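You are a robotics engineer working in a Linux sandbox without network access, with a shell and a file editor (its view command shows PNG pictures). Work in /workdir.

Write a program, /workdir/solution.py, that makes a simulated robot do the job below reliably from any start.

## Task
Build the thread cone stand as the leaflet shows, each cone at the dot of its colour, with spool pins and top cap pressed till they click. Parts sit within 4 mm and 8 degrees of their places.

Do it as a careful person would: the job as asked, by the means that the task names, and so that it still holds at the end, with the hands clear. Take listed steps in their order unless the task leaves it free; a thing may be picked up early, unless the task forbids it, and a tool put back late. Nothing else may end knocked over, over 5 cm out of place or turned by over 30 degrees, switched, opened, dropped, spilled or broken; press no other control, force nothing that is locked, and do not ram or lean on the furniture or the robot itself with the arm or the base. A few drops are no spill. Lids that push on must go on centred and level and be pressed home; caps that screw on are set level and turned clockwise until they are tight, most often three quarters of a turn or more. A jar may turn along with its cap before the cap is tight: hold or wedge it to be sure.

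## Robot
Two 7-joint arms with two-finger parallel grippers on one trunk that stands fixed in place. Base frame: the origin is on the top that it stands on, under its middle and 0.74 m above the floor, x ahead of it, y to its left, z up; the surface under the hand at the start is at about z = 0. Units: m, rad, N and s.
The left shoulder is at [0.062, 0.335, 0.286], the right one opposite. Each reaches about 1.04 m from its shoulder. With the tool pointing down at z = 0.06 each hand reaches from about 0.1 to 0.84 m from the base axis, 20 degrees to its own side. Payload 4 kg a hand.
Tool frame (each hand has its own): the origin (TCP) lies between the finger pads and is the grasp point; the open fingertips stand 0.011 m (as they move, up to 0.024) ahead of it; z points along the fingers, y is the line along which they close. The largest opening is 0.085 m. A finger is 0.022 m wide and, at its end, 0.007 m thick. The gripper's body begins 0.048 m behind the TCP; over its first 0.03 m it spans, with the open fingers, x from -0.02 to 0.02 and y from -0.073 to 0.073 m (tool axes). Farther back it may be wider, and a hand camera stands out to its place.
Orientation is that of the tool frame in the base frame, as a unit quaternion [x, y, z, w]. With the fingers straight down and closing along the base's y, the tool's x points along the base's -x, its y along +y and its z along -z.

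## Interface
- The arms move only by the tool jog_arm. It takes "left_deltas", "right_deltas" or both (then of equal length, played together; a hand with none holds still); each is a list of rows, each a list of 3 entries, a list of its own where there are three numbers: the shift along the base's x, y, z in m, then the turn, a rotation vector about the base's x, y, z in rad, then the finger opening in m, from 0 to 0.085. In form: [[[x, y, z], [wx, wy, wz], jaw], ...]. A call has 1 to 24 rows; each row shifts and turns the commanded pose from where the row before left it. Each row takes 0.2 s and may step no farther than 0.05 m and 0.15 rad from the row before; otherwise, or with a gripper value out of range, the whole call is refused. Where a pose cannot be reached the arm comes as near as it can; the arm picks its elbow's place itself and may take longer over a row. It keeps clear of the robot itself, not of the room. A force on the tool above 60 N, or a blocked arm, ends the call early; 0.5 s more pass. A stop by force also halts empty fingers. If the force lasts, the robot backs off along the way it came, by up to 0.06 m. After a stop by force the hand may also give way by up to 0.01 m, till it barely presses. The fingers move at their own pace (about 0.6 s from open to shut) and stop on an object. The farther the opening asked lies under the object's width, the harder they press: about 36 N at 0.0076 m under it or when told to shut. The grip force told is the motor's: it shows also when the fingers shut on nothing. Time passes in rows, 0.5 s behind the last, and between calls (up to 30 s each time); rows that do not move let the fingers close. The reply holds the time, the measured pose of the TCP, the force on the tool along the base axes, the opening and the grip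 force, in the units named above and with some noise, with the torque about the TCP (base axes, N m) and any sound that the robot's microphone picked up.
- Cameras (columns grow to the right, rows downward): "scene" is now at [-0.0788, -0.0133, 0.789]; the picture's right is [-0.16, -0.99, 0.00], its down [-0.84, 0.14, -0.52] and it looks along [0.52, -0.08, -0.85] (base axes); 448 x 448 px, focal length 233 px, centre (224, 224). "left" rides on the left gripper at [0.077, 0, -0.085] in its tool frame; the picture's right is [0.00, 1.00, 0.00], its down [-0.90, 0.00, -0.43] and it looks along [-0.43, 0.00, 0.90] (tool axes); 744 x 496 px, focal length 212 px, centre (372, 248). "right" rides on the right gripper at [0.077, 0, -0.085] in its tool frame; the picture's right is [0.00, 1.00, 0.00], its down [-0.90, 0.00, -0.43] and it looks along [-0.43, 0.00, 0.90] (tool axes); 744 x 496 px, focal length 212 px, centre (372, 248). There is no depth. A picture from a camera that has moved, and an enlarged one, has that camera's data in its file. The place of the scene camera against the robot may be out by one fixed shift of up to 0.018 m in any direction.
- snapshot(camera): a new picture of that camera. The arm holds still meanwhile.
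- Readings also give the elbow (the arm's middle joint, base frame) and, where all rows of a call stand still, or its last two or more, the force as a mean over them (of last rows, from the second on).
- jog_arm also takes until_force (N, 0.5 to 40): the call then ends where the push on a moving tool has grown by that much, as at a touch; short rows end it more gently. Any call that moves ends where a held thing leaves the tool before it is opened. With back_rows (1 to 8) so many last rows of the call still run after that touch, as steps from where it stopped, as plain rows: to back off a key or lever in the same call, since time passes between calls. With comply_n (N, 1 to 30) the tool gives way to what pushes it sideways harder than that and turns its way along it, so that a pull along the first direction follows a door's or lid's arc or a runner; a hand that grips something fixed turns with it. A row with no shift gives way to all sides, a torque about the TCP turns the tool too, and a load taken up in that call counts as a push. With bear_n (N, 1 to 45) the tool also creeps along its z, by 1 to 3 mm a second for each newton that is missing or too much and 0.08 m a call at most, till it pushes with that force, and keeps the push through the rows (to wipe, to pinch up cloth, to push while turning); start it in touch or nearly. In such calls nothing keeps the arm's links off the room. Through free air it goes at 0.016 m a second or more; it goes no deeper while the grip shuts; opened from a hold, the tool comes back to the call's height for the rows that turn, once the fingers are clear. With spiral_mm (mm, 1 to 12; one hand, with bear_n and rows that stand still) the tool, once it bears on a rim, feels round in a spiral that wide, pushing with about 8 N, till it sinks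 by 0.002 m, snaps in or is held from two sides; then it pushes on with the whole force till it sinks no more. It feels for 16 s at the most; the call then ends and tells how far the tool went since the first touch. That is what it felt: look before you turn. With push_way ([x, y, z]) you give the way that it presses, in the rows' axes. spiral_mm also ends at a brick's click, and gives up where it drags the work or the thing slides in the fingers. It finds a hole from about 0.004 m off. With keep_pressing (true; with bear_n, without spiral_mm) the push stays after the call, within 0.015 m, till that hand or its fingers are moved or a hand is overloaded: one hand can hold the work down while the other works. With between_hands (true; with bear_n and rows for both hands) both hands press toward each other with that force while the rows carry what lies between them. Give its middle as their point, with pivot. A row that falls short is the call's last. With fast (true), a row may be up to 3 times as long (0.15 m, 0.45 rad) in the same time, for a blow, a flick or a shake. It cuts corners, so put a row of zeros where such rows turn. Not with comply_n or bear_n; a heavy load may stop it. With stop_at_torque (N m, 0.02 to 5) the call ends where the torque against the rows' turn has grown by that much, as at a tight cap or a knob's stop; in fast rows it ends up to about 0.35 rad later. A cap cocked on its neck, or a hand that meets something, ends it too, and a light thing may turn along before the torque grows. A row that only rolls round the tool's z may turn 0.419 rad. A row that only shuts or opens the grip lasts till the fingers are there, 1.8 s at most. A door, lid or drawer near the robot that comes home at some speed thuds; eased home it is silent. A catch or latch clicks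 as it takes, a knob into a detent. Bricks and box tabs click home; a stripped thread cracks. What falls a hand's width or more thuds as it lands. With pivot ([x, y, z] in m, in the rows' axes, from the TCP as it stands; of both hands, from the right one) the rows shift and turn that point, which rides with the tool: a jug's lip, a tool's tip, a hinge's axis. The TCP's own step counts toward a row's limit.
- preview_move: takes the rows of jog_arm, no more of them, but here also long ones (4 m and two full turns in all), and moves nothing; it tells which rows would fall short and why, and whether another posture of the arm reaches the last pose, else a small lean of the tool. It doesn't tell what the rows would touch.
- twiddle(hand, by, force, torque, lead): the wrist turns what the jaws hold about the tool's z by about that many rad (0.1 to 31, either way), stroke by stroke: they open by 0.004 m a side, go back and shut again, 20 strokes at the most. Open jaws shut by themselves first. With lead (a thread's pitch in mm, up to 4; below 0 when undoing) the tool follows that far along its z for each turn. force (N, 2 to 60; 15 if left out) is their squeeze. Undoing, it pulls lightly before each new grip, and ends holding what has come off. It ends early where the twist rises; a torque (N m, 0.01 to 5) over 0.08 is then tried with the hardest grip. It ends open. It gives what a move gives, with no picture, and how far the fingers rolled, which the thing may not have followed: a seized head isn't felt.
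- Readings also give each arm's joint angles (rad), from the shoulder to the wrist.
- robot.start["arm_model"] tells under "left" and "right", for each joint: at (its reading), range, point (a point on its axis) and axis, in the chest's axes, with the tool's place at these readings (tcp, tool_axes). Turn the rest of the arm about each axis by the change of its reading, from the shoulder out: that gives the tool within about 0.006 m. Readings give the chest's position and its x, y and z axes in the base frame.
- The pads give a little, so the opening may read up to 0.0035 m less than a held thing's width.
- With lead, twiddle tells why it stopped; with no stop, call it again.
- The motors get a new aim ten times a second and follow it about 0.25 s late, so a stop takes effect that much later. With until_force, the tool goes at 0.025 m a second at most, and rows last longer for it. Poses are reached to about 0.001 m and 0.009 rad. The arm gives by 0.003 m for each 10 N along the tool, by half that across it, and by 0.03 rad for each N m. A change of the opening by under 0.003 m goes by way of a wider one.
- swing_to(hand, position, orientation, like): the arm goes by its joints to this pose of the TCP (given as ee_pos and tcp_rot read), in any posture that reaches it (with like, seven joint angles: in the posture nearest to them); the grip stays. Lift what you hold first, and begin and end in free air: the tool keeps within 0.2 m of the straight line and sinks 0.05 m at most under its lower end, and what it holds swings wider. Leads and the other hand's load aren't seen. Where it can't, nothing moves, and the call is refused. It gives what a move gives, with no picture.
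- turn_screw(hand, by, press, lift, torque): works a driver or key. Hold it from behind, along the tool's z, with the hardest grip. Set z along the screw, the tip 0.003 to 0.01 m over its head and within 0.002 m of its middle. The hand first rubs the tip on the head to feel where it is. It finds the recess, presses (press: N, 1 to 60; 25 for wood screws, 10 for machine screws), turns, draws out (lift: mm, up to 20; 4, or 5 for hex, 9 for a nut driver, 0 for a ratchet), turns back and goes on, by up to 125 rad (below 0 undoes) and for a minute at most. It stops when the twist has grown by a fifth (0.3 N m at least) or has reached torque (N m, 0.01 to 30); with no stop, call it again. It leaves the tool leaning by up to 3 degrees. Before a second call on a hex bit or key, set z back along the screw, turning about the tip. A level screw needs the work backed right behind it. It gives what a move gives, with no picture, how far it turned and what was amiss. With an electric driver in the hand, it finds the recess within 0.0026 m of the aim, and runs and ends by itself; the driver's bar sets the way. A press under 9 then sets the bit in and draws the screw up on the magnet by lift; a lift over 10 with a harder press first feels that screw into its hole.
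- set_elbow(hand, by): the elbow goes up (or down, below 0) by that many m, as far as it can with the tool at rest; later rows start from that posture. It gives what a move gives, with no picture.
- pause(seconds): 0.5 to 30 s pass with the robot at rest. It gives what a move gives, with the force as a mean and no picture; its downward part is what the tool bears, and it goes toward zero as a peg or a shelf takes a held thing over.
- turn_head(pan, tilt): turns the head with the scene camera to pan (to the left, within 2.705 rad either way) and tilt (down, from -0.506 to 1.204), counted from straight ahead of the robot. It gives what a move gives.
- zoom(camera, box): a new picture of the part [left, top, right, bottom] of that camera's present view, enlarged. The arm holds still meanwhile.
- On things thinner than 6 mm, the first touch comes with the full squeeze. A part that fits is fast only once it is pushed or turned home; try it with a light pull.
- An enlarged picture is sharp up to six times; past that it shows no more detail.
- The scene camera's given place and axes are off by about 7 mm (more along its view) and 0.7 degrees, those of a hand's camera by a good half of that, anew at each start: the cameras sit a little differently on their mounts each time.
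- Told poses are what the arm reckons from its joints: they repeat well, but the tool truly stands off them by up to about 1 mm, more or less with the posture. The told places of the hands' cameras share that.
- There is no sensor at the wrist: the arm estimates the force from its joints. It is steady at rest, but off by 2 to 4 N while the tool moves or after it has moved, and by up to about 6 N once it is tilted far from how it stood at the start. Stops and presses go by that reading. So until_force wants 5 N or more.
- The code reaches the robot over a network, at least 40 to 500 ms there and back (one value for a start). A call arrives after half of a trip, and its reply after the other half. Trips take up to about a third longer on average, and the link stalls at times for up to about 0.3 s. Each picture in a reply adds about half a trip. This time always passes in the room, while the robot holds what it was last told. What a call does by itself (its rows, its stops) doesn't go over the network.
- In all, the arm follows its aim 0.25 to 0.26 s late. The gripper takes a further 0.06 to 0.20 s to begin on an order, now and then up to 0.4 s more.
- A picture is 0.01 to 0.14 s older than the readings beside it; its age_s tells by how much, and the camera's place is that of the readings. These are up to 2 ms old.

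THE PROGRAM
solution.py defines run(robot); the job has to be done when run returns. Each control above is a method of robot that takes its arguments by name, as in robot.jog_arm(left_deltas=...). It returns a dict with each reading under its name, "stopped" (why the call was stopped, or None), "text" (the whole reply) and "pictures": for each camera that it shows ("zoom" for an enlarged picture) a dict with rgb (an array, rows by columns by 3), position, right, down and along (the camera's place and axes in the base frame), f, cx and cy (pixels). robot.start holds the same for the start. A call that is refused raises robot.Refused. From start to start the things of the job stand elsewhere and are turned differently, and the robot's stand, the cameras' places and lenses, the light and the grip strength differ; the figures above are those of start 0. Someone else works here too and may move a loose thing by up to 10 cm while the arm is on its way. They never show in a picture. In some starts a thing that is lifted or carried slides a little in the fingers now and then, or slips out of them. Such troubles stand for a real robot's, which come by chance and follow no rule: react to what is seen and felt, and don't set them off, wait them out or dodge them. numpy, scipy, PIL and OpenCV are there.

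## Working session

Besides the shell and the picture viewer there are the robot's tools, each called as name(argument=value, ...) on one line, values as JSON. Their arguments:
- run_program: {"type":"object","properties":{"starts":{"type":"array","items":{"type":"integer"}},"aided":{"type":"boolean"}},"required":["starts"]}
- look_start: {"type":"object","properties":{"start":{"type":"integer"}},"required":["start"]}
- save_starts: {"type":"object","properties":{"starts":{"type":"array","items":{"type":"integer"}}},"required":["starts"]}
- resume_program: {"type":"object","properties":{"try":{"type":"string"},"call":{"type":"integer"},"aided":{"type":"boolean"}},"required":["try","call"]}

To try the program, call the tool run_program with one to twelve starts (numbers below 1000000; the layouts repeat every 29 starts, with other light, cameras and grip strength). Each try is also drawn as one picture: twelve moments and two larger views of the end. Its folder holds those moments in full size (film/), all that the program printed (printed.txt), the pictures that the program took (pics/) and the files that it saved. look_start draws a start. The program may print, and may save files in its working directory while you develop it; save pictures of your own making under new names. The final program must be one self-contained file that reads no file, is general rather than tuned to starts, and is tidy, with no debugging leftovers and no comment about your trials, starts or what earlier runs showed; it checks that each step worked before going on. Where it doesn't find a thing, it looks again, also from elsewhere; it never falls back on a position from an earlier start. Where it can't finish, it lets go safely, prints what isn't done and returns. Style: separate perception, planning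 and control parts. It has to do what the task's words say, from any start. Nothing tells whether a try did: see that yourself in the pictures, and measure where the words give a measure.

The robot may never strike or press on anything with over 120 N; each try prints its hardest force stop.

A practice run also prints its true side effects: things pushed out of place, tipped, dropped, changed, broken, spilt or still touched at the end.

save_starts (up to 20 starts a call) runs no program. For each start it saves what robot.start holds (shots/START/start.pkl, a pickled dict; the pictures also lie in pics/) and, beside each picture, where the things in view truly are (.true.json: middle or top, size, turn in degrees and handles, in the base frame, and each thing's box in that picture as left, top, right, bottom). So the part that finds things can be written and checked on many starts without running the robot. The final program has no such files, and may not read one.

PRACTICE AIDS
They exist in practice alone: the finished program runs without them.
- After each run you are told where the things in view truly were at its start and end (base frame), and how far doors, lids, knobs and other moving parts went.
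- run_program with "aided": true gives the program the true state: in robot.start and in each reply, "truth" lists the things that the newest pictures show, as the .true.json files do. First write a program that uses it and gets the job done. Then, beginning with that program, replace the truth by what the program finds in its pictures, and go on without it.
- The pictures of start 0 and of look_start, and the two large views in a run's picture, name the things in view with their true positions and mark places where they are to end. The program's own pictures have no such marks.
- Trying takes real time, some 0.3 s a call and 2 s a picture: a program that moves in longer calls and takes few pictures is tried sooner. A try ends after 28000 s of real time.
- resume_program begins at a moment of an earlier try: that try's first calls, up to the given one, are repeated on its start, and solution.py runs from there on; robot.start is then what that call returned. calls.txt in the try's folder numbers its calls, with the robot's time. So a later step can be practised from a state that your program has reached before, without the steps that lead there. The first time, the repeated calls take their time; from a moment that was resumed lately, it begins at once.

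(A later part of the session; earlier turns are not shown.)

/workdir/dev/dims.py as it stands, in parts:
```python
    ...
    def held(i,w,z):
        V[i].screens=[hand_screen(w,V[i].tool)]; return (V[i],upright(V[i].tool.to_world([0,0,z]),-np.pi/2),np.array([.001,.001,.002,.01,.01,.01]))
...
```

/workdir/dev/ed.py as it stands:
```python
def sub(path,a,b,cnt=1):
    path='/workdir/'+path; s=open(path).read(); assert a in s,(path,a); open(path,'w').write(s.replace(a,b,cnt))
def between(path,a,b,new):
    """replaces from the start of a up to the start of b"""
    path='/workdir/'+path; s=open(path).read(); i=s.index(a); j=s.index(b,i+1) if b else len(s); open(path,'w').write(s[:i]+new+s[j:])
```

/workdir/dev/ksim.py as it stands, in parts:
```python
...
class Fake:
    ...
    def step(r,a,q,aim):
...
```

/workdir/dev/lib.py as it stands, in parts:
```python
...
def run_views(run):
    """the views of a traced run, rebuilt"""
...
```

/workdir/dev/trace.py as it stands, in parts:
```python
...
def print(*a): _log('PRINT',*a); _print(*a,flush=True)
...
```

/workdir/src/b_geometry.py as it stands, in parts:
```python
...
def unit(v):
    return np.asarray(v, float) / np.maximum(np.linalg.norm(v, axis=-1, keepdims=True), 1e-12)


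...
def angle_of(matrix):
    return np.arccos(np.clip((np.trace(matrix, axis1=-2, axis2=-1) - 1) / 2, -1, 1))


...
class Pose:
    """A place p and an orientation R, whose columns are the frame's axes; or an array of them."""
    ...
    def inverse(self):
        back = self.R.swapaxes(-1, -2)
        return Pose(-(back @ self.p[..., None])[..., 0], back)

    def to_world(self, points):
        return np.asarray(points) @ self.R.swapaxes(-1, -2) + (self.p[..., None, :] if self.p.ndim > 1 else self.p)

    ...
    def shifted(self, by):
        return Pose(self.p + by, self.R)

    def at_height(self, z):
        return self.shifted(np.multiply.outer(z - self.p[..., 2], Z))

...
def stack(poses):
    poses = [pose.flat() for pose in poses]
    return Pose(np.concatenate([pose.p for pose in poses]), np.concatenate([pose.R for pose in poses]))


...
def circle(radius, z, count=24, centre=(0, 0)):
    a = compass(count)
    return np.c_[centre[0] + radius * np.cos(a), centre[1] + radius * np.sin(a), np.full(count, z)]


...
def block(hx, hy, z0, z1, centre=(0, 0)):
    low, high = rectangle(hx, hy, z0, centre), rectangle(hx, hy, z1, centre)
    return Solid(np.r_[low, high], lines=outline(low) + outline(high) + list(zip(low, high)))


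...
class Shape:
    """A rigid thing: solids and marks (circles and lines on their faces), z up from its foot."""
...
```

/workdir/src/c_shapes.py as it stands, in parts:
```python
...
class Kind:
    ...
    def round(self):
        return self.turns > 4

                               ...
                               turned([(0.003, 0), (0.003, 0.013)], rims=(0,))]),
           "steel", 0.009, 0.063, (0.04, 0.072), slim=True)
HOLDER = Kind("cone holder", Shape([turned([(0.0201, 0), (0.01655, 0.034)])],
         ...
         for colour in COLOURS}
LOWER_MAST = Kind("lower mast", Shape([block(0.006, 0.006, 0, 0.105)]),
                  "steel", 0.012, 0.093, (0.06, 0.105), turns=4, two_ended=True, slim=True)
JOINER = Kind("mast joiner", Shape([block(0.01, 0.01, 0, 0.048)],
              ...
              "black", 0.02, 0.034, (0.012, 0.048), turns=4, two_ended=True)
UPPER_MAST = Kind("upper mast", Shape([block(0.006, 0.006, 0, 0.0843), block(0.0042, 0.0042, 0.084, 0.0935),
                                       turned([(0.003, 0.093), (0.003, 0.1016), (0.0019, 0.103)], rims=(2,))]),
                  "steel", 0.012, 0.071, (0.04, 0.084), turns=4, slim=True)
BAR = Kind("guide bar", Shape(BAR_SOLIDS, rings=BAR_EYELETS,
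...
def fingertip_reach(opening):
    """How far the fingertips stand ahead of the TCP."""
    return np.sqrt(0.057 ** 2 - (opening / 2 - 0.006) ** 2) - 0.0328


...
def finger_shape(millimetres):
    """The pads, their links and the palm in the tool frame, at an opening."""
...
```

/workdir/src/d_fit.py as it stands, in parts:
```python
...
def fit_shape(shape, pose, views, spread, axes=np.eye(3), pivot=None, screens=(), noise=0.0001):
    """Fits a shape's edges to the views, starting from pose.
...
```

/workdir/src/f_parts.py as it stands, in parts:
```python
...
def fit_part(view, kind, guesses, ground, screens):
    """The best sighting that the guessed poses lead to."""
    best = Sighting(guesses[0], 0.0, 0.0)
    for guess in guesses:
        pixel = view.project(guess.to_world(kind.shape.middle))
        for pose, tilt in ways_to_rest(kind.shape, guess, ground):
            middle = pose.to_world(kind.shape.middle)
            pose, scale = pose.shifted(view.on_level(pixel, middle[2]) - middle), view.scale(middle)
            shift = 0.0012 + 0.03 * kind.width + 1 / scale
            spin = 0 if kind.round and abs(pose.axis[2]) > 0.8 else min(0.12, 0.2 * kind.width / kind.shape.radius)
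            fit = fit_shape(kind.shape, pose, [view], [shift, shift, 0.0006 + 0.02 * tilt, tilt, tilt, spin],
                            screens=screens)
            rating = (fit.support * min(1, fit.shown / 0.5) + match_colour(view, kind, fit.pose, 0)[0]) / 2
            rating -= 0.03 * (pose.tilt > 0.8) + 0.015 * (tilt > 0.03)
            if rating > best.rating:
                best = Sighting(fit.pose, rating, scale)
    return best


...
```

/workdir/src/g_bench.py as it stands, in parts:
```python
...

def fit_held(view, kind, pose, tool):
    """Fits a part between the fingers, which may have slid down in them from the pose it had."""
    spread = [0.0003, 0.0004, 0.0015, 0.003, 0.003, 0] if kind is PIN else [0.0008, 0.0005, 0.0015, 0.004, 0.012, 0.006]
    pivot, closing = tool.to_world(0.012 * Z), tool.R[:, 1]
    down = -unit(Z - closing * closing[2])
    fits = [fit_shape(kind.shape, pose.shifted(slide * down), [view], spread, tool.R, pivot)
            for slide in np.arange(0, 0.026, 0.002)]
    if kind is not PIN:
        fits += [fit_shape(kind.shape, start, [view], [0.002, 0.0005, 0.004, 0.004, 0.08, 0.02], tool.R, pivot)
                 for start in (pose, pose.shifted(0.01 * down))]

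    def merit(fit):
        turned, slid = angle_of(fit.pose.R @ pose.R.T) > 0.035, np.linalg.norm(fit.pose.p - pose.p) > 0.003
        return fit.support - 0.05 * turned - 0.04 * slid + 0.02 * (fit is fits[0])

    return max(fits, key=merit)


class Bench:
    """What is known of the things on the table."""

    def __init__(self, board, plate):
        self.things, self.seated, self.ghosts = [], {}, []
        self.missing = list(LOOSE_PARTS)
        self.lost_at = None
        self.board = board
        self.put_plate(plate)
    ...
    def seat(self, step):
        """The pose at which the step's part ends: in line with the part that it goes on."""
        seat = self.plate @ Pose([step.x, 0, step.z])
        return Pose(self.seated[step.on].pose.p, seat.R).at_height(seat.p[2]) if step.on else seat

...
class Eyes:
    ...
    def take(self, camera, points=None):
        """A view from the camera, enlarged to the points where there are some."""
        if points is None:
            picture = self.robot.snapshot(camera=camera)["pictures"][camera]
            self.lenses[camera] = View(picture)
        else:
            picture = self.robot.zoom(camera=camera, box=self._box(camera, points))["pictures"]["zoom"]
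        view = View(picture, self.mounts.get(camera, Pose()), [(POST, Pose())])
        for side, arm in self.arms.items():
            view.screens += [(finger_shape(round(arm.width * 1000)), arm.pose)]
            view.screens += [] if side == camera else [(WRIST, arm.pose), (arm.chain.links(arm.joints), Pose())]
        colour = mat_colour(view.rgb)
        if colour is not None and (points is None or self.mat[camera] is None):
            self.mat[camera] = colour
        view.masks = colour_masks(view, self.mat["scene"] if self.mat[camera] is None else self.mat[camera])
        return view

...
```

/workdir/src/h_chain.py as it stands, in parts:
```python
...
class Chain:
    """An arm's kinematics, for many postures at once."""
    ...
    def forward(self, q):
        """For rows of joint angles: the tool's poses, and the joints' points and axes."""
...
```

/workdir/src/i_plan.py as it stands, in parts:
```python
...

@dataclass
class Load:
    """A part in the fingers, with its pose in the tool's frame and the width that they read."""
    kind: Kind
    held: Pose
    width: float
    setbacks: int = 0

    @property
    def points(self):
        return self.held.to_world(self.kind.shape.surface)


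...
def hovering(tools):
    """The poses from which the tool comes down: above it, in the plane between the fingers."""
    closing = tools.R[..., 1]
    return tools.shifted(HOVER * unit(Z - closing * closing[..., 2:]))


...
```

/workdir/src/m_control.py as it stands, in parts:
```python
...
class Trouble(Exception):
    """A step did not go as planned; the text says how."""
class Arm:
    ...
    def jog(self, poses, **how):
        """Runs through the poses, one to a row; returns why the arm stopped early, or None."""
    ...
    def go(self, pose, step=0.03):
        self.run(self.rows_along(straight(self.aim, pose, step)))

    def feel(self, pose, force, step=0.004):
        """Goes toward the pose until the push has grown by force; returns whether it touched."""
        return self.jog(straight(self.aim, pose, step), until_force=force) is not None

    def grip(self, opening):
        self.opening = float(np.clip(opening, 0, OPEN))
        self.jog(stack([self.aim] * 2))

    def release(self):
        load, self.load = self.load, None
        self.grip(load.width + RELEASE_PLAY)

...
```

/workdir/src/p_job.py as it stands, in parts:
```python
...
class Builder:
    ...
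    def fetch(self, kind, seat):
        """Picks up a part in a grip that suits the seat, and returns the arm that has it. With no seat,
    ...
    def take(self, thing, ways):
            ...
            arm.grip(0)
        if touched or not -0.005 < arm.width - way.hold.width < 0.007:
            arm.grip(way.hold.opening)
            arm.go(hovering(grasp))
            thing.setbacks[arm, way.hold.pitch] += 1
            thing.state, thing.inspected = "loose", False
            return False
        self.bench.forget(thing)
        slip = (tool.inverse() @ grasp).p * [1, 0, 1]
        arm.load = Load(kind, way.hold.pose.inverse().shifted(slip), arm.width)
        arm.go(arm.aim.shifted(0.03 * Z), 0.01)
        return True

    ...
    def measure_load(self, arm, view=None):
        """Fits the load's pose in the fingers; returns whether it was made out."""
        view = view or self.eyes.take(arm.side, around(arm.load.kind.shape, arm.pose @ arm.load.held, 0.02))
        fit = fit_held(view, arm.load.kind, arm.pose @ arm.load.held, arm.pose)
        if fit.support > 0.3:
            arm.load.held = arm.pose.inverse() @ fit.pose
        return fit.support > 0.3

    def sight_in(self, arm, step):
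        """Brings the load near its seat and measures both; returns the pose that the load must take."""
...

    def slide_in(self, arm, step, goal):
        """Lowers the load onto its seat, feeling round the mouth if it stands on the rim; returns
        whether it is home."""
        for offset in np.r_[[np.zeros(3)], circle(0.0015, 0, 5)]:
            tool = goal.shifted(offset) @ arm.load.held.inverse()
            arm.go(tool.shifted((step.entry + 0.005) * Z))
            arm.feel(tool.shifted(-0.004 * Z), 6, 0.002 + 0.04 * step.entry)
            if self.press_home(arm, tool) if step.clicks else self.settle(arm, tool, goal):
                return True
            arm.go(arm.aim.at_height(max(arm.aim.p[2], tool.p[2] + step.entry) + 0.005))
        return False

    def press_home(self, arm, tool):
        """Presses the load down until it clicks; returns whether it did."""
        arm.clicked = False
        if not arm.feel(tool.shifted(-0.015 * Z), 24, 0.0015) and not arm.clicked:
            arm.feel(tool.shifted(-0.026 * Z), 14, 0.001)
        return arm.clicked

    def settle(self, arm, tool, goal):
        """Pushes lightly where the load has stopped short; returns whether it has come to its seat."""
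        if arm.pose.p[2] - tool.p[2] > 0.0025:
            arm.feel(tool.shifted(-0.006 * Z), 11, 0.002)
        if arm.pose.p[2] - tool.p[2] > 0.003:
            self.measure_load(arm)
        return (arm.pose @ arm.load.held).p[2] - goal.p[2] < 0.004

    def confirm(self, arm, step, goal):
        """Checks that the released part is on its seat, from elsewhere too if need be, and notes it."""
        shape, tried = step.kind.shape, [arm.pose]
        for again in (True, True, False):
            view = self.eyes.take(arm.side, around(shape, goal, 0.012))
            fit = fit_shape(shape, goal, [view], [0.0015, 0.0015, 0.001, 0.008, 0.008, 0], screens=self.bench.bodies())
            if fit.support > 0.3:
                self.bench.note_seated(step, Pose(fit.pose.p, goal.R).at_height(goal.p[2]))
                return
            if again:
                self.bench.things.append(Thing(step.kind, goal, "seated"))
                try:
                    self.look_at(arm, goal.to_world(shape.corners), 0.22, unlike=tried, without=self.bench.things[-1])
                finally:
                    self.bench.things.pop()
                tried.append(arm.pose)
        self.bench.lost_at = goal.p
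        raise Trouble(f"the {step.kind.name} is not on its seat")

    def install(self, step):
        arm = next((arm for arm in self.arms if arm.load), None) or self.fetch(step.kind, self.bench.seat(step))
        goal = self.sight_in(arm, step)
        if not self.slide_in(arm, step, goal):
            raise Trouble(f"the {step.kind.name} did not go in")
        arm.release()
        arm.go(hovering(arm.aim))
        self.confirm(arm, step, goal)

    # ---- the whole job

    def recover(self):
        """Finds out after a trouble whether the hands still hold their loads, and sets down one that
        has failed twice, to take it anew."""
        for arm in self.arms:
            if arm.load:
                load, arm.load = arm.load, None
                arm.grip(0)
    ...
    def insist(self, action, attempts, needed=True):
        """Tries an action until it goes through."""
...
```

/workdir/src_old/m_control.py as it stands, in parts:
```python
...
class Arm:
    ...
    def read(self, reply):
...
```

```bash
cd /workdir; grep -hE "STEP top cap" -A14 runs/017_start{0,11,13,17,3}/log.txt | grep -E "feel|heard|held" | sed 's/  */ /g' | cut -c1-170; echo; awk '/STEP spool/{p=1} p' runs/017_start12/log.txt | sed 's/  */ /g' | cut -c1-170 | sed -n 1,70p
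```

```text
[544s c380] held v111 d [-0.8 -0.7 -0.3] rot [ 0. 0.6 -0.1] sup 0.82 TRUE-est [ 1.3 0.8 -0.6] tilt 90 vs 90.5
[548s c382] feel 5 True [ 0.1 -0.1 5.9] F [1.7, -0.9, 0.7]
[921s c567] held v149 d [-0.5 -0.2 0.2] rot [ 0. -0.5 0. ] sup 0.70 TRUE-est [ 1.4 -0.6 -2.6] tilt 1 vs 0.8
[925s c569] feel 6 True [-0.2 -0.4 -0.8] F [-1.2, -1.5, 1.1]
[928s c570] jog_arm {'until_force': 24} ['heard: snap']
[928s c570] feel 24 False [ 0.5 -2.1 -7.3] F [-1.2, -0.7, 15.8]
[764s c490] held v128 d [-0.2 0.8 -0.7] rot [ 0. -0.6 -0. ] sup 0.70 TRUE-est [ 1.3 -1.1 -1.9] tilt 0 vs 0.7
[768s c492] feel 6 True [ 1.1 -1.3 0. ] F [0.4, 2.2, 3.9]
[771s c493] jog_arm {'until_force': 24} ['heard: snap']
[771s c493] feel 24 False [ 1.2 -2. -3.3] F [1.5, 1.2, 23.4]
[683s c497] held v151 d [ 1.2 -0.7 -0.9] rot [-0. 0.1 -0. ] sup 0.81 TRUE-est [ 0.6 -0. -0.8] tilt 1 vs 0.3
[686s c499] feel 6 False [ 0.5 0.7 -0. ] F [-1.7, -0.2, 3.0]
[688s c500] jog_arm {'until_force': 24} ['heard: snap']
[688s c500] feel 24 False [ 1.6 1.4 -1.4] F [-1.3, -1.2, 13.6]
[650s c405] held v110 d [ 0.2 0.1 -0.4] rot [ 0. -0.2 -0. ] sup 0.70 TRUE-est [ 0.3 0.3 -2. ] tilt 0 vs 0.5
[654s c407] feel 6 True [ 0. -1.1 -0.3] F [-0.6, -2.2, 1.1]
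[656s c408] jog_arm {'until_force': 24} ['heard: snap']
[656s c408] feel 24 False [ 1.2 -1.2 -6.6] F [-1.3, -2.1, 17.0]

[59s c46] == STEP spool pin -0.118
[59s c46] choose spool pin(0.445,0.099,0.050 T0 r1.00) insp right cost 0.0 pitch 0 tooltilt 0 open 0.029 hold [ 0. 0. 75.2] cpu 0.6
[80s c50] fit refit spool pin v23 d [-0.6 2.1 0. ] rot [-0. -0. -0.] sup 0.67 shown 0.74
[89s c54] take True width 0.0088 q [ 0.7 0.8 -0.3 1.3 0.3 1.1 -0.5]
[92s c57] held v24 d [-0.5 -1. -0.2] rot [-0.1 -0.2 -0. ] sup 0.56 TRUE-est [1.5 1.2 0.2] tilt 0 vs 0.5
[92s c57] fit sight_in plate v24 d [-0.6 0.4 0.1] rot [ 0. -0. -0.] sup 0.85 shown 0.21
[96s c59] feel 6 True [ 0.4 0.2 10.6] F [-1.2, 0.4, 0.1]
[100s c60] jog_arm {'until_force': 24} ['heard: snap']
[100s c60] feel 24 False [ 1.7 0.4 -6.6] F [-3.2, -1.0, 14.1]
[100s c60] slide_in True q [ 0.5 0.7 -0.3 1.6 0.2 0.8 -0.6]
[104s c63] fit confirm spool pin v25 d [ 1.5 -0.1 -1.3] rot [-0.2 0.3 0. ] sup 0.57 shown 0.75
[104s c63] == STEP spool pin -0.048
[104s c63] choose spool pin(0.495,0.099,0.050 T0 r1.00) insp right cost 0.0 pitch 0 tooltilt 0 open 0.029 hold [ 0. 0. 75.2] cpu 0.5
[107s c67] fit refit spool pin v27 d [-0.5 1.8 0. ] rot [0. 0. 0.] sup 0.75 shown 0.74
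[116s c71] take True width 0.0088 q [ 0.7 0.9 -0.3 1.1 0.2 1.2 -0.6]
[119s c74] held v28 d [-0.7 -0.6 -0.4] rot [-0.1 -0.3 -0. ] sup 0.60 TRUE-est [ 1.6 0.4 -0. ] tilt 0 vs 0.4
[119s c74] fit sight_in plate v28 d [-1. 0.4 -0.1] rot [-0. 0.1 -0.1] sup 0.81 shown 0.23
[122s c76] feel 6 True [ 0.3 0.3 11. ] F [-0.8, -1.5, -1.3]
[127s c77] jog_arm {'until_force': 24} ['heard: snap']
[127s c77] feel 24 False [ 2.5 0.2 -5.8] F [-3.3, -2.7, 13.9]
[127s c77] slide_in True q [ 0.5 0.8 -0.2 1.4 0.2 0.9 -0.7]
[130s c80] fit confirm spool pin v29 d [ 1.6 0.1 -1.8] rot [-0.2 0.4 -0. ] sup 0.67 shown 0.75
[130s c80] == STEP spool pin 0.048
[130s c80] choose spool pin(0.645,0.101,0.050 T0 r1.00) insp right cost 0.7 pitch -12 tooltilt 12 open 0.029 hold [ 2.5 0. 74.9] cpu 0.7
[134s c84] fit refit spool pin v31 d [-0.9 -0. -0. ] rot [-0. -0. 0.] sup 0.72 shown 0.79
[142s c88] take True width 0.0088 q [ 0.6 1. -0.2 0.8 0.3 1.1 -0.5]
[146s c91] held v32 d [-0.4 -0.8 0.8] rot [-0.1 -0.2 0. ] sup 0.52 TRUE-est [1.2 0.3 0.4] tilt 0 vs 0.2
[146s c91] fit sight_in plate v32 d [-0.7 0.6 -0. ] rot [-0.1 -0. 0. ] sup 0.63 shown 0.17
[150s c93] feel 6 True [ 0.1 0.5 10.6] F [-1.5, 1.0, -0.7]
[154s c94] jog_arm {'until_force': 24} ['heard: snap']
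[154s c94] feel 24 False [ 2.7 0.6 -2. ] F [-5.2, -5.4, 17.9]
[154s c94] slide_in True q [ 0.5 0.9 -0.1 1.3 0.3 0.8 -0.7]
[158s c97] fit confirm spool pin v33 d [ 0.8 -0.1 -1.4] rot [-0.5 0.5 0. ] sup 0.71 shown 0.78
[158s c97] == STEP spool pin 0.118
[158s c97] choose spool pin(0.695,0.102,0.050 T0 r1.00) insp right cost 0.9 pitch -24 tooltilt 24 open 0.029 hold [ 5. 0. 74.1] cpu 0.7
[162s c101] fit refit spool pin v35 d [-0.6 -0.9 -0.1] rot [-0. 0. 0.] sup 0.68 shown 0.82
[170s c105] take True width 0.0088 q [ 0.6 1. -0.1 1. 0.3 0.8 -0.6]
[174s c108] held v36 d [-7.8 -0.9 11.9] rot [-0.3 -0.2 0. ] sup 0.66 TRUE-est [ 8.1 0.6 -11. ] tilt 0 vs 0.5
[176s c111] held v37 d [-0.2 -0. 0.6] rot [-0. -0.1 -0. ] sup 0.67 TRUE-est [ 8.6 0.2 -11.6] tilt 0 vs 0.2
[176s c111] fit sight_in plate v37 d [-0.6 0.7 -0. ] rot [-0. -0. -0.2] sup 0.64 shown 0.15
[181s c113] feel 6 True [ 0.2 -0.6 -2.4] F [-2.5, -0.2, 2.3]
[183s c114] feel 24 False [ 2.8 0.7 -2.7] F [-3.5, -2.9, 13.7]
[186s c115] feel 14 False [ 4.9 0.8 -10.6] F [-2.7, -3.0, 16.9]
[191s c118] feel 6 False [ 1.4 0.3 -3.9] F [-3.0, 1.8, 0.8]
[194s c119] feel 24 False [ 1.9 0.4 -13.6] F [-0.7, -0.2, 3.2]
[197s c120] feel 14 False [ 2.1 0.6 -18.3] F [-4.0, -2.2, 11.9]
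[202s c123] feel 6 False [ 0.6 2.2 -4.6] F [-1.2, 1.2, 1.1]
[204s c124] feel 24 False [ 0.7 1.9 -10.5] F [-5.4, -0.8, 7.3]
[207s c125] feel 14 False [ 4.5 2.4 -10.9] F [-4.2, -1.2, 16.3]
[212s c128] feel 6 False [-1.4 1.4 -4.1] F [-0.2, 1.1, -0.3]
[215s c129] feel 24 False [ -0.7 1.5 -11. ] F [-3.1, -1.6, 6.8]
[218s c130] feel 14 False [ 3.8 1.5 -12.2] F [-1.8, -1.1, 15.8]
[222s c133] feel 6 False [-0.3 -1. -3.7] F [-3.3, 1.1, -0.3]
[225s c134] feel 24 False [ -0.4 -0.9 -11.8] F [-3.4, -0.9, 5.6]
[228s c135] feel 14 False [ 3.3 -0.3 -13.1] F [-2.1, -1.4, 13.7]
[233s c138] feel 6 False [ 1. -1. -4.2] F [-3.0, -0.8, 0.9]
[235s c139] feel 24 False [ 0.9 -0.9 -12.9] F [-2.8, 0.4, 4.1]
[238s c140] feel 14 False [ 4.8 -0.8 -14.6] F [-0.1, 0.1, 12.9]
[240s c141] slide_in False q [ 0.5 0.8 -0. 1.3 0.3 0.7 -0.8]
[241s c142] PRINT Trouble: the spool pin did not go in.
[241s c142] == STEP spool pin 0.118
[242s c145] held v38 d [ 0.1 -0.3 -0.7] rot [-0.1 0. 0. ] sup 0.25 TRUE-est [ 9.9 1.2 -20.9] tilt 23 vs 0.1
[244s c148] held v39 d [ 0. -0.3 -0.9] rot [-0. 0. 0.] sup 0.27 TRUE-est [ 10. 0.2 -21.2] tilt 23 vs 0.2
[247s c151] held v40 d [ 0. -0.3 -0.8] rot [-0.1 0. 0. ] sup 0.26 TRUE-est [ 10. 0.2 -21.3] tilt 23 vs 0.2
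[249s c154] held v41 d [-0. -0.3 -0.8] rot [-0.1 0. 0. ] sup 0.25 TRUE-est [ 10.1 0.9 -21.4] tilt 23 vs 0.2
[251s c155] set_down right
[255s c157] jog_arm {} ['heard: thud']
[255s c157] set_down right
[255s c157] PRINT Trouble: the seat of the spool pin was not made out.
[255s c157] == STEP spool pin 0.118
```

```bash
cd /workdir; grep -nE "take True|slide_in|elbow|park|look |STEP" runs/017_start13/log.txt | sed 's/  */ /g' | cut -c1-120 | sed -n 1,140p | awk '{print}' | grep -nE -B8 -A3 "q \[ ?-?(2\.[5-9]|3\.)" | head -60; head -c 600 runs/017_start13/calls.txt
```

```text
18-42:[134s c92] take True width 0.0088 q [-2. -0.8 -2.4 1.5 -0.6 1.1 1.7]
19-48:[145s c98] slide_in True q [-2. -0.6 -2.6 2. -0.5 0.7 2.3]
20-50:[148s c101] == STEP spool pin 0.118
21-53:[159s c109] take True width 0.0088 q [-2.1 -0.8 -2.6 1.4 -0.4 1.1 2.5]
22-59:[169s c115] slide_in True q [-1.9 -0.7 -2.7 1.8 -0.4 0.8 2.6]
23-61:[172s c118] == STEP cone holder -0.118
24-63:[172s c118] look left [0.315 0.296 0.022]
25-64:[180s c122] elbow left [0.1558, 0.2343, 0.6849]
26:68:[194s c133] take True width 0.04 q [-2.5 -0.6 -2.4 2.2 -0.5 0.7 0.8]
27-72:[204s c138] slide_in True q [-2.2 -0.6 -2.7 2.2 -0.2 0.5 1.2]
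28-74:[207s c141] == STEP cone holder -0.048
29-76:[207s c141] look left [ 0.342 -0.165 0.023]
--
60-197:[451s c290] == STEP red cone -0.048
61-199:[451s c290] look right [ 0.346 -0.325 0.025]
62-200:[451s c290] park left
63-201:[466s c296] elbow right [-0.0101, -0.2559, 0.6949]
64-205:[483s c307] take True width 0.0469 q [ 2. -1. 2.6 2. -0.2 0.9 -0.7]
65-212:[488s c316] elbow right [0.19, -0.51, 0.644]
66-213:[493s c318] elbow right [0.202, -0.3909, 0.677]
67-214:[497s c320] elbow right [0.3321, -0.3369, 0.6068]
68:218:[505s c325] slide_in True q [ 3.1 -1.1 2. 1.8 0.2 0.6 1.3]
69-220:[508s c328] == STEP green cone 0.048
70-222:[508s c328] look left [0.402 0.36 0.059]
71-223:[508s c328] park right
1 2.5 s jog_arm
2 4.9 s jog_arm
3 6.1 s turn_head
4 6.3 s snapshot
5 6.5 s zoom
6 6.7 s zoom
7 6.9 s zoom
8 7.4 s zoom
9 7.6 s zoom
10 7.8 s zoom
11 8.1 s zoom
12 8.3 s zoom
13 8.5 s zoom
14 9.3 s preview_move
15 14.6 s jog_arm
16 15.6 s jog_arm
17 15.8 s preview_move
18 18.2 s jog_arm
19 18.4 s zoom
20 18.6 s snapshot
21 19.1 s preview_move
22 24.5 s jog_arm
23 24.7 s zoom
24 24.9 s snapshot
25 25.3 s preview_move
26 28.6 s jog_arm
27 28.8 s zoom
28 29.0 s snapshot
29 29.6 s preview_move
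30 33.3 s jog_arm
31 37.0 s jog_arm
32 38.0 s jog_arm
33 38.2 s preview_move
34 42.0 s jog_arm
35 43.0 s j
```

```bash
cd /workdir/dev; cat > t16.py <<'E'
from lib import *
get,metas,fits=run_views('017_start13')
for i,m in enumerate(metas):
    if m['cam']!='scene' and 60<i<100: print(i,m['cam'],*[(s,a[0].round(2),a[3].round(1)) for s,a in m['arms'].items() if s==m['cam']])
d=pickle.load(open('/workdir/shots/0/start.pkl','rb'))
c=Chain(d['arm_model']['left'],Pose(d['chest position'],np.array(d['chest axes']).T))
print(c.limits)
for q in ([.6,.15,0,.85,0,.9,0],[.6,.35,0,.7,0,.9,0],[.6,.35,0,.8,0,.7,0],[.6,.4,0,.75,0,.8,0]):
    T,P,_=c.forward(np.array([q])); print(q,T.p,T.axis,P[0,[3,5]].round(2).tolist())
E
python3 t16.py | cut -c1-170; cat ksim.py kall.sh
```

```text
61 right ('right', array([ 0.21, -0.44,  0.21]), array([ 1.6,  0.3,  2.5,  2.4, -0.2,  1. ,  1. ]))
62 right ('right', array([ 0.25, -0.36,  0.21]), array([ 2.1,  0.2,  2.5,  2.4, -0.2,  1. ,  0.5]))
63 right ('right', array([ 0.34, -0.32,  0.19]), array([ 2.3, -0.1,  2.2,  2.2,  0.2,  0.9, -0.2]))
64 left ('left', array([0.3 , 0.08, 0.21]), array([ 0. ,  0.4, -1. ,  2. ,  0.4,  1. , -1.2]))
65 left ('left', array([0.28, 0.05, 0.19]), array([ 0.2,  0.4, -1. ,  1.9,  0.4,  1. , -1.3]))
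66 left ('left', array([0.28, 0.05, 0.19]), array([ 0.2,  0.4, -1. ,  1.9,  0.4,  1. , -1.3]))
67 left ('left', array([0.37, 0.04, 0.12]), array([ 0.3,  1.1, -0.8,  1.1,  0.3,  1.7, -1.1]))
68 left ('left', array([0.37, 0.04, 0.12]), array([ 0.3,  1.1, -0.8,  1.1,  0.3,  1.7, -1.1]))
69 left ('left', array([0.27, 0.05, 0.19]), array([ 0.2,  0.4, -1. ,  2. ,  0.4,  1. , -1.3]))
70 left ('left', array([0.27, 0.05, 0.19]), array([ 0.2,  0.4, -1. ,  2. ,  0.4,  1. , -1.3]))
71 left ('left', array([0.36, 0.09, 0.12]), array([ 0.1,  0.6, -0.2,  1.9, -0.6,  1. ,  0.4]))
72 left ('left', array([0.36, 0.09, 0.12]), array([ 0.1,  0.6, -0.2,  1.9, -0.6,  1. ,  0.4]))
73 left ('left', array([0.28, 0.09, 0.19]), array([ 0.6,  0.2, -0.2,  2. ,  0.1,  0.9, -0.3]))
74 left ('left', array([0.47, 0.5 , 0.18]), array([-0.3,  0.7,  0.2,  1.3, -0.1,  1.5,  0.5]))
75 left ('left', array([0.47, 0.5 , 0.18]), array([-0.3,  0.7,  0.2,  1.3, -0.1,  1.5,  0.5]))
76 left ('left', array([0.5 , 0.52, 0.09]), array([-0.3,  0.7,  0.2,  1.7, -0.2,  0.8,  0.5]))
77 left ('left', array([0.5 , 0.52, 0.09]), array([-0.3,  0.7,  0.2,  1.7, -0.2,  0.8,  0.5]))
78 left ('left', array([ 0.31, -0.01,  0.15]), array([ 0.7,  0.5, -0.3,  1.8,  0.2,  0.9,  0.4]))
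79 left ('left', array([ 0.33, -0.04,  0.12]), array([ 0.7,  0.6, -0.3,  1.7,  0.2,  0.9,  0.4]))
80 left ('left', array([ 0.44, -0.1 ,  0.21]), array([ 0.8,  0.7, -0.2,  1.1,  0.1,  1.3,  0.1]))
81 left ('left', array([ 0.44, -0.1 ,  0.21]), array([ 0.8,  0.7, -0.2,  1.1,  0.1,  1.3,  0.1]))
82 left ('left', array([ 0.48, -0.17,  0.16]), array([ 0.8,  0.9, -0.5,  1. ,  0.6,  1.3,  1.7]))
83 left ('left', array([ 0.48, -0.17,  0.16]), array([ 0.8,  0.9, -0.5,  1. ,  0.6,  1.3,  1.7]))
84 left ('left', array([0.33, 0.23, 0.2 ]), array([ 0.2,  0.1, -0.4,  2.2,  0.3,  0.9,  1.6]))
85 left ('left', array([0.33, 0.19, 0.18]), array([ 0.3,  0.2, -0.4,  2.2,  0.4,  0.8,  1.4]))
86 right ('right', array([ 0.31, -0.26,  0.18]), array([ 2.5, -0.1,  2.2,  2.3,  0.1,  0.8, -1.4]))
87 right ('right', array([ 0.31, -0.26,  0.18]), array([ 2.5, -0.1,  2.2,  2.3,  0.1,  0.8, -1.4]))
88 right ('right', array([ 0.35, -0.37,  0.09]), array([ 1.9, -0.9,  2.5,  2. , -0.2,  1. , -0.7]))
89 right ('right', array([ 0.35, -0.37,  0.09]), array([ 1.9, -0.9,  2.5,  2. , -0.2,  1. , -0.7]))
90 right ('right', array([0.3 , 0.12, 0.21]), array([ 3.1, -0.8,  2. ,  1.8, -0.1,  0.6,  1.4]))
91 right ('right', array([0.34, 0.12, 0.18]), array([ 3. , -1. ,  2. ,  1.8,  0.2,  0.7,  1.2]))
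92 left ('left', array([0.32, 0.36, 0.21]), array([-0.1,  0. ,  0. ,  2.2, -0. ,  0.9,  0.1]))
93 left ('left', array([0.32, 0.36, 0.21]), array([-0.1,  0. ,  0. ,  2.2, -0. ,  0.9,  0.1]))
94 left ('left', array([0.4 , 0.36, 0.16]), array([-0.1,  0.3, -0. ,  2.1, -0. ,  0.8,  0.1]))
95 left ('left', array([0.4 , 0.36, 0.16]), array([-0.1,  0.3, -0. ,  2.1, -0. ,  0.8,  0.1]))
96 left ('left', array([0.31, 0.06, 0.21]), array([ 0.5,  0.3, -0.4,  1.9,  0.1,  1. ,  0.1]))
97 left ('left', array([0.33, 0.03, 0.18]), array([ 0.5,  0.4, -0.4,  1.8,  0.2,  0.9,  0. ]))
98 left ('left', array([0.41, 0.26, 0.21]), array([ 0.1,  0.2, -0.1,  1.9,  0. ,  1. , -0.2]))
99 left ('left', array([0.41, 0.26, 0.21]), array([ 0.1,  0.2, -0.1,  1.9,  0. ,  1. , -0.2]))
[[-3.0543  3.0543]
 [-2.1991  2.1991]
 [-3.0543  3.0543]
 [ 0.0349  2.5307]
 [-3.0543  3.0543]
 [-2.042   2.042 ]
 [-3.0543  3.0543]]
[0.6, 0.15, 0, 0.85, 0, 0.9, 0] [[ 0.5713 -0.0211  0.7715]] [[ 0.7813 -0.5339 -0.3234]] [[0.11, 0.3, 0.7], [0.33, 0.14, 0.87]]
[0.6, 0.35, 0, 0.7, 0, 0.9, 0] [[ 0.6408 -0.0686  0.7228]] [[ 0.767  -0.5241 -0.3702]] [[0.18, 0.25, 0.68], [0.4, 0.09, 0.84]]
[0.6, 0.35, 0, 0.8, 0, 0.7, 0] [[ 0.6608 -0.0823  0.724 ]] [[ 0.7937 -0.5423 -0.2757]] [[0.18, 0.25, 0.68], [0.42, 0.09, 0.81]]
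[0.6, 0.4, 0, 0.75, 0, 0.8, 0] [[ 0.6687 -0.0877  0.6871]] [[ 0.767  -0.5241 -0.3702]] [[0.2, 0.24, 0.67], [0.43, 0.07, 0.8]]
"""kinematic dry run with true poses: ksim.py START [-v]"""
exec(open('/workdir/dev/lib.py').read())
def truth(s):
    T={}
    for c in ('scene','left','right'):
        for t in json.load(open(f'/workdir/shots/{s}/pics/000_{c}.true.json'))['things']: T[(t['name'],tuple(t['centre']))]=t
    return list(T.values())
import time
s=int(sys.argv[1]); V='-v' in sys.argv
d=pickle.load(open(f'/workdir/shots/{s}/start.pkl','rb')); T=truth(s)
pins=np.array(sorted([t['centre'] for t in T if t['name']=='spool pin'])); masts={t['name']:np.array(t['centre']) for t in T if t['name'].endswith('r mast')}
ref=[t for t in T if t['name']=='lower mast'][0]; yaw=np.radians(ref['yaw'])
board=upright((masts['lower mast']+masts['upper mast'])/2*[1,1,0],yaw)@Pose([0,-RACK_Y,0])
plate=board@Pose([0,-0.025,MAT_TOP])
NAMES={'cone holder':HOLDER,'mast joiner':JOINER,'thread guide bar':BAR,'top cap':CAP,**{c+' thread cone':CONES[c] for c in COLOURS}}
bench=Bench(board,plate)
for k,slot in zip((PIN,)*4+(LOWER_MAST,UPPER_MAST),bench.slots(PIN)+bench.slots(LOWER_MAST)): bench.things.append(Thing(k,slot,'racked',inspected=True))
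for t in T:
    k=NAMES.get(t['name'])
    if k:
        R=rot(Z*np.radians(t['yaw']))@rot(Y*np.radians(t['tilt'] if t['tilt']>30 else 0))
        bench.things.append(Thing(k,resting(k.shape,R,np.array(t['centre']),bench.ground),scale=1000))
rng=np.random.default_rng(s+int(os.environ.get('SEED',0)))
if s==0: bench.things.append(Thing(CAP,resting(CAP.shape,rot(Z*0.7)@rot(Y*np.pi/2),np.array([0.147,-0.37,0]),bench.ground),scale=1000))
for k in list(LOOSE_PARTS):
    while len(bench.free(k))<LOOSE_PARTS.count(k):
        p=board.to_world([rng.uniform(-.38,.38),rng.uniform(-.3,.15),0]); P=resting(k.shape,rot(Z*rng.uniform(0,6)),p,bench.ground)
        if P.p[2]<0.007 and p[0]>0.12 and COLUMNS.distance(p)>0.035 and min(t.kind.shape.distance(t.pose.to_local(P.p+0.005*Z)) for t in bench.things)>0.05 and PLATE.distance(plate.to_local(P.p))>0.05:
            bench.things.append(Thing(k,P,scale=1000)); V and print('made up',k.name,p)
S=dict(t=0,calls=0,wall=9,arms=9,hit=9,notes=[],elbow=0)
def note(*a):
    x=' '.join(map(str,a))
    if x not in S['notes']: S['notes'].append(x)
    V and print('   !',x)
class Fake:
    class Refused(Exception): pass
    start=d
    def __init__(r):
        r.ch={a:Chain(d['arm_model'][a],Pose(d['chest position'],np.array(d['chest axes']).T)) for a in('left','right')}
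        r.q={a:np.array(d[a+'_joint angles']) for a in r.ch}; r.w={a:0.085 for a in r.ch}; r.aim={a:r.tool(a) for a in r.ch}
    def tool(r,a): return r.ch[a].forward(r.q[a][None])[0][0]
    def reply(r,text='',stopped=None):
        o=dict(text=text,stopped=stopped); S['calls']+=1; S['t']+=0.8
        for a in r.ch:
            t=r.tool(a); o.update({a+'_ee_pos':t.p,a+'_tcp_rot':Rotation.from_matrix(t.R).as_quat(),a+'_gripper_width':r.w[a],a+'_joint angles':r.q[a]})
        return o
    def step(r,a,q,aim):
        ch=r.ch[a]; q=q[None].copy()
        for _ in range(8):
            e,g,_=ch._linearised(q,aim.flat()); J=g[0].T; dq=np.linalg.pinv(J,1e-3)@e[0]
            out=(q[0]+dq<ch.limits[:,0])|(q[0]+dq>ch.limits[:,1])
            if out.any(): dq=np.linalg.pinv(J*~out,1e-3)@e[0]
            q=(q+dq.clip(-.3,.3)).clip(*ch.limits.T)
            if np.abs(e).max()<1e-5: break
        return q[0],gap(ch.forward(q)[0][0],aim)
    def preview_move(r,**k):
        (key,rows),=k.items(); a=key.split('_')[0]; q,aim=r.q[a],r.aim[a]; S['calls']+=1; S['t']+=0.3
        for sh,tu,w in rows:
            nxt=Pose(aim.p+sh,rot(tu)@aim.R)
            for P in straight(aim,nxt): q,e=r.step(a,q,P)
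            aim=nxt
            if e>0.003: V and print('   preview fails',q.round(2)); return dict(text='short')
        return dict(text='every row is in reach')
    def check(r,a):
        arm=b.eyes.arms[a]; t=r.tool(a); J={x:r.ch[x].forward(r.q[x][None])[1][0] for x in r.ch}
        def line(x): 
            j=np.r_[J[x][[1,3,5]],[r.tool(x).p]]; return np.concatenate([np.linspace(j[i],j[i+1],8) for i in range(3)])
        g=bench.wall_gap(J[a][3:]).min(); S['wall']=min(S['wall'],g)
        S['arms']=min(S['arms'],np.linalg.norm(line('left')[:,None]-line('right'),axis=2).min())
        pts=t.to_world(hand_points(millimetres(r.w[a])))
        S['wall']=min(S['wall'],bench.wall_gap(pts).min()+0.05)
        for sh,P in bench.bodies()[1:]:
            if np.linalg.norm(P.to_world(sh.middle)-t.p)<sh.radius+0.5:
                h=min(sh.distance(P.to_local(pts)).min(),sh.distance(P.to_local(line(a)[:16])).min()-0.05)
                if h<-0.001: note('hit',a,P.p.round(2),S.get('step'))
    def jog_arm(r,until_force=None,**k):
        (key,rows),=k.items(); a=key.split('_')[0]; arm=b.eyes.arms[a]
        assert 1<=len(rows)<=24
        for sh,tu,w in rows:
            assert np.linalg.norm(sh)<=0.05 and np.linalg.norm(tu)<=0.15 and 0<=w<=0.085,(sh,tu,w)
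            r.aim[a]=Pose(r.aim[a].p+sh,rot(tu)@r.aim[a].R); r.q[a],e=r.step(a,r.q[a],r.aim[a]); S['t']+=max(0.2,np.linalg.norm(sh)/0.025*bool(until_force))
            r.w[a]=max(w,S['kind'].width) if w==0 else w
            if e>0.003: r.aim[a]=r.tool(a); note('short',a,r.q[a].round(1),S.get('step')); return r.reply(stopped='out of reach')
            r.check(a)
        return r.reply()
    def set_elbow(r,hand,by):
        q,ok,_=r.ch[hand].solve(r.tool(hand).flat()); S['elbow']+=1; S['t']+=2
        if gap(r.ch[hand].forward(q)[0][0],r.tool(hand))<0.002: r.q[hand]=q[0]
        return r.reply()
    def turn_head(r,**k): return r.reply()
class DummyView:
    def shows(s,p,*a,**k): return np.ones(len(p),bool)
    def scale(s,p): return np.full(len(p),1000)
Eyes.take=lambda s,c,p=None:DummyView()
Bench.update=lambda *a:None
def _insp(b_,v,t): t.inspected=True; return True
Bench.inspect=_insp
fit_shape=lambda shape,pose,*a,**k:Fit(pose,0.8,0.8)
fit_held=lambda v,k,p,t:Fit(p,0.8,0.8)
find_plate=lambda v:(plate,list(COLOURS)); calibrate=lambda z,p:(Pose(),plate)
DummyView.told=Pose()
Builder.press_home=lambda *a:True; Builder.settle=lambda *a:True
_feel=Arm.feel; Arm.feel=lambda a,p,f,st=0.004:_feel(a,p.shifted(0.005*Z*bool(a.load)),f,st)
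_take=Builder.take
def take(b_,t,ways):
    S['kind']=ways[0].hold; r=_take(b_,t,ways); w=ways[0]; a=w.arm
    S['log'].append(f'{t.kind.name.split()[-1][:3]}{a.side[0].upper()}{np.degrees(np.pi-a.load.held.tilt):.0f}'+'t'*(w.hold.opening-w.hold.width<0.015)+'x'*int(abs(w.hold.pose.p[0])>0.03) if r else 'FAIL'); V and print('take',th(t),a.side,round(w.cost,1),S['log'][-1]); return r
Builder.take=take; S['log']=[]
_sd=Builder.set_down; Builder.set_down=lambda *a:(S['log'].append('stage'),_sd(*a))
_in=Builder.install; Builder.install=lambda b_,st:(S.update(step=st.kind.name),V and print('==',st.kind.name,round(S['t'])),_in(b_,st))
def survey(b):
    for arm in b.arms: arm.go(raised(arm),0.04)
    b.bench=bench; b.steps=leaflet_steps(list(rng.permutation(COLOURS)))
    for arm in b.arms: arm.wall_gap=bench.wall_gap
    for arm in b.by_nearness(plate.p,b.arms)[::-1]:
        try: b.calibrate(arm)
        except Trouble as t: print('Trouble',t)
Builder.survey=survey
if __name__=='__main__':
    b=Builder(Fake())
    try: b.build()
    except Trouble as t: print('Stopped',t)
    b.finish()
    print(s,f"t {S['t']:.0f} calls {S['calls']} elb {S['elbow']} wall {S['wall']:.3f} arms {S['arms']:.3f} cpu {time.process_time():.0f}",*S['log'],S['notes'][:5])
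#!/bin/bash
cd /workdir/dev; mkdir -p k; printf '%s\n' "$@" | OMP_NUM_THREADS=1 OPENBLAS_NUM_THREADS=1 xargs -P2 -I{} sh -c 'timeout 280 python3 ksim.py {} > k/{}.txt 2>&1'
for s in "$@"; do grep -v "is built" k/$s.txt | uniq | tail -6 | cut -c1-420; done
```

```bash
cd /workdir/dev; cp -r ../src ../src_017; cat > e1.py <<'E'
from ed import *
# shapes
sub('src/c_shapes.py','"steel", 0.009, 0.063, (0.04, 0.072), slim=True)','"steel", 0.009, 0.056, (0.035, 0.072), slim=True)')
sub('src/c_shapes.py','Shape([block(0.006, 0.006, 0, 0.105)]),\n                  "steel", 0.012, 0.093,','Shape([block(0.0058, 0.0058, 0, 0.105)]),\n                  "steel", 0.012, 0.086,')
sub('src/c_shapes.py','Shape([block(0.006, 0.006, 0, 0.0843)','Shape([block(0.0058, 0.0058, 0, 0.0843)')
sub('src/c_shapes.py','"steel", 0.012, 0.071, (0.04, 0.084)','"steel", 0.012, 0.066, (0.04, 0.084)')
# held fit
between('src/g_bench.py','def fit_held','class Bench','''def fit_held(view, kind, pose, tool):
    """Fits a part between the fingers, which may have slid down or tipped from the pose at which they
    took it. A slim part's slide along itself hardly shows, and is left to be felt."""
    pivot, closing = tool.to_world(0.012 * Z), tool.R[:, 1]
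    down = -unit(Z - closing * closing[2])
    axes = np.c_[np.cross(closing, down), closing, down]
    if kind.slim:
        return fit_shape(kind.shape, pose, [view], [0.0006, 0.0004, 0, 0.003, 0.005, 0.006 * (not kind.round)], axes, pivot)
    fits = [fit_shape(kind.shape, pose.shifted(slide * down), [view], [0.0007, 0.0005, 0.0012, 0.004, 0.012, 0.006], axes, pivot)
            for slide in np.arange(0, 0.026, 0.002)]
    fits += [fit_shape(kind.shape, start, [view], [0.002, 0.0005, 0.004, 0.004, 0.08, 0.02], axes, pivot)
             for start in (pose, pose.shifted(0.01 * down))]

    def merit(fit):
        tipped, slid = angle_of(fit.pose.R @ pose.R.T) > 0.035, np.linalg.norm(fit.pose.p - pose.p) > 0.003
        return fit.support - 0.05 * tipped - 0.04 * slid + 0.02 * (fit is fits[0])

    return max(fits, key=merit)


''')
sub('src/g_bench.py','view.screens += [(finger_shape(round(arm.width * 1000)), arm.pose)]','view.screens += [(finger_shape(max(round(arm.width * 1000) - 1, 0)), arm.pose)]')
sub('src/f_parts.py','''[shift, shift, 0.0006 + 0.02 * tilt, tilt, tilt, spin],
                            screens=screens)''','''[shift, shift, 0, tilt, tilt, spin], screens=screens)''')
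# load
between('src/i_plan.py','@dataclass\nclass Load','    @property\n    def points','''@dataclass
class Load:
    """A part in the fingers: its pose in the tool's frame when they took it and now, and the width that they read."""
    kind: Kind
    taken: Pose
    held: Pose
    width: float
    setbacks: int = 0

''')
sub('src/p_job.py','''        slip = (tool.inverse() @ grasp).p * [1, 0, 1]
        arm.load = Load(kind, way.hold.pose.inverse().shifted(slip), arm.width)
''','''        held = way.hold.pose.inverse().shifted((tool.inverse() @ grasp).p * [1, 0, 1])
        arm.load = Load(kind, held, held, arm.width)
''')
sub('src/p_job.py','fit = fit_held(view, arm.load.kind, arm.pose @ arm.load.held, arm.pose)','fit = fit_held(view, arm.load.kind, arm.pose @ arm.load.taken, arm.pose)')
between('src/p_job.py','    def slide_in','    def confirm','''    def slide_in(self, arm, step, goal):
        """Lowers the load onto its seat, trying round the mouth if it stands on the rim; returns whether
        it went in. A touch beside the mouth tells how far a slim part has slid down in the fingers."""
        load, heights = arm.load, []
        beside = [goal.R @ [0.005, 0.005, 0], np.zeros(3)] * load.kind.slim
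        for offset in [np.zeros(3), *beside, *circle(0.002, 0, 6)]:
            tool = goal.shifted(offset) @ load.held.inverse()
            arm.go(tool.shifted((step.entry + 0.02) * Z))
            arm.feel(tool.shifted(-0.004 * Z), 6, 0.002 + 0.04 * step.entry)
            if arm.pose.p[2] - tool.p[2] > 0.0025 and not arm.clicked:
                arm.feel(tool.shifted(-0.006 * Z), 10, 0.002)
            if arm.pose.p[2] - tool.p[2] > 0.005 and not load.kind.slim:
                self.measure_load(arm)
            heights.append((arm.pose @ load.held).p[2] - goal.p[2])
            if step.clicks and arm.clicked or heights[-1] < 0.005 + max(max(heights) - step.entry, 0):
                return True
            arm.go(arm.aim.at_height(tool.p[2] + step.entry + 0.02))
        return False

    def press_home(self, arm, force):
        """Presses down from a touch, and eases off again."""
        if not arm.feel(arm.aim.shifted(-0.015 * Z), force, 0.0015):
            arm.jog(stack([arm.aim.at_height(arm.pose.p[2])]))

    def press_with_fingertips(self, arm, top):
        """Presses on a part's top with the shut hand, where the grip was too weak to make it click."""
        arm.grip(0)
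        tool = Pose(top - fingertip_reach(0) * arm.aim.axis, arm.aim.R)
        arm.go(tool.at_height(arm.aim.p[2]))
        if arm.feel(tool.shifted(-0.004 * Z), 8):
            self.press_home(arm, 35)
        arm.go(hovering(arm.aim))

''')
between('src/p_job.py','    def install','    # ---- the whole job','''    def install(self, step):
        arm = next((arm for arm in self.arms if arm.load), None) or self.fetch(step.kind, self.bench.seat(step))
        goal = self.sight_in(arm, step)
        arm.clicked = False
        if not self.slide_in(arm, step, goal):
            raise Trouble(f"the {step.kind.name} did not go in")
        if step.clicks and not arm.clicked:
            self.press_home(arm, 24)
        arm.release()
        arm.go(hovering(arm.aim))
        self.confirm(arm, step, goal)
        if step.clicks and not arm.clicked:
            self.insist(lambda: self.press_with_fingertips(arm, step), 2, needed=False)

''')
E
python3 e1.py; grep -n "press_with_fingertips" ../src/p_job.py
```

```text
334:    def press_with_fingertips(self, arm, top):
374:            self.insist(lambda: self.press_with_fingertips(arm, step), 2, needed=False)
```

```bash
cd /workdir; grep -nE -B7 -A8 "would meet" runs/017_start3/log.txt | sed 's/  */ /g' | cut -c1-260 | head -50; cat dev/drop_test.py
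```

```text
59-[172s c117] fit confirm spool pin v37 d [-0. -0.9 -1.5] rot [0.3 0.4 0. ] sup 0.62 shown 0.76
60-[172s c117] == STEP cone holder -0.118
61-[172s c117] choose cone holder(0.188,0.315,0.022 T0 r0.86) right cost 0.7 pitch 0 tooltilt 0 open 0.060 hold [ 0. 0. 40.5] cpu 0.9
62-[172s c117] look right [0.188 0.315 0.022]
63-[172s c117] park left
64-[193s c126] inspected v39 cone holder(0.187,0.314,0.022 T1 r0.74) cpu 0.4
65-[193s c126] choose cone holder(0.187,0.314,0.022 T1 r0.74) insp right cost 0.3 pitch 0 tooltilt 1 open 0.060 hold [ 0. 0. 40.5] cpu 0.8
66:[193s c127] preview: right hand would fall short: row 8, 9, 10, 11, 12 (row 8: the arm would meet the other arm; short by 0.004 m and 0.052 rad; another posture of the arm reaches the last pose)
67:[204s c130] jog_arm {} ['right hand out of reach, approached as far as the arm can: row 14 (row 14: the arm would meet the other arm; short by 0.007 m and 0.0 rad)']
68-[204s c130] PRINT Trouble: the right arm did not get through: it fell short.
69-[204s c130] == STEP cone holder -0.118
70-[204s c130] choose cone holder(0.187,0.314,0.022 T1 r0.74) insp right cost 2.5 pitch -35 tooltilt 35 open 0.060 hold [ 6. 0. 27.6] cpu 1.2
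71:[204s c131] preview: right hand would fall short: row 2 (row 2: the arm would meet the other arm; short by 0.004 m and 0.0 rad; another posture of the arm reaches the last pose)
72-[212s c134] elbow right [0.2319, -0.1849, 0.6421]
73-[216s c137] fit refit cone holder v41 d [0.4 0.2 0. ] rot [ 0. -0. 0.] sup 0.82 shown 0.49
74-[224s c141] take True width 0.0395 q [ 0.8 1. -0.5 1.3 -0.2 0.7 1.4]
75-[232s c144] elbow right [0.0567, -0.0882, 0.6301]
76-[232s c146] held v42 d [0. 0.5 0.2] rot [0. 0.8 0. ] sup 0.77 TRUE-est [ 0. -0.5 -0. ] tilt 1 vs 0.8
77-[232s c146] fit sight_in spool pin v42 d [-0.5 0.2 0. ] rot [ 0.1 -0.1 0. ] sup 0.51 shown 0.61
78-[238s c148] feel 6 True [ 0. 0.4 -0.2] F [0.5, 0.5, 1.3]
79-[238s c148] slide_in True q [ 1.6 0.8 0.3 1.7 0.7 0.6 -2. ]

def _build(self):
    self.lost_at=None
    self.survey()
    S=self.steps; P=self.bench.plate
    plan=[(S[0],[0.09,-0.08,0]),(S[1],[-0.08,0.0,0]),(S[12],[-0.1,0.075,0]),(S[14],[0.2,0.0,0]),(S[2],[-0.05,-0.23,0]),(S[16],[0.05,0.07,0])]
    spots=[]
    for step,at in plan:
        try:
            arm=self.fetch(step)
            spot=P.to_world(np.array(at,float)); spots.append(spot)
            tool=arm.aim.shifted((spot-arm.aim.p)*[1,1,0]); tool=tool.shifted((0.15-tool.to_world(arm.load.points)[:,2].min())*Z)
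            self.travel(arm,[tool]); arm.load=None; arm.grip(0.05); self.robot.pause(seconds=1.5)
            self.eyes.take(arm.side); _log('dropped',step.kind.name,spot,[(t[0],t[1],t[2]) for t in _T['truth'] if t[2]>20])
        except Trouble as t: _log('trouble',t)
    for arm in self.arms: self.park(arm)
    _log('scene from',len(_T['views'])); self.scene_views()
    arm=self.nearer_arm(P.p)
    self.look_at(arm,P.to_world(PLATE.corners),0.33); self.eyes.take(arm.side)
    for name,c,tilt,_ in [t for t in _T['truth'] if t[2]>20 and ('mast' in t[0] or 'pin' in t[0])]:
        try:
            self.look_at(arm,circle(0.05,0,8)+c,0.24); self.eyes.take(arm.side); self.eyes.take(arm.side,circle(0.07,0,8)+c); _log('saw',name,c,tilt,len(_T['views'])-1)
        except Trouble as t: _log('trouble',t)
Builder.build=_build
```

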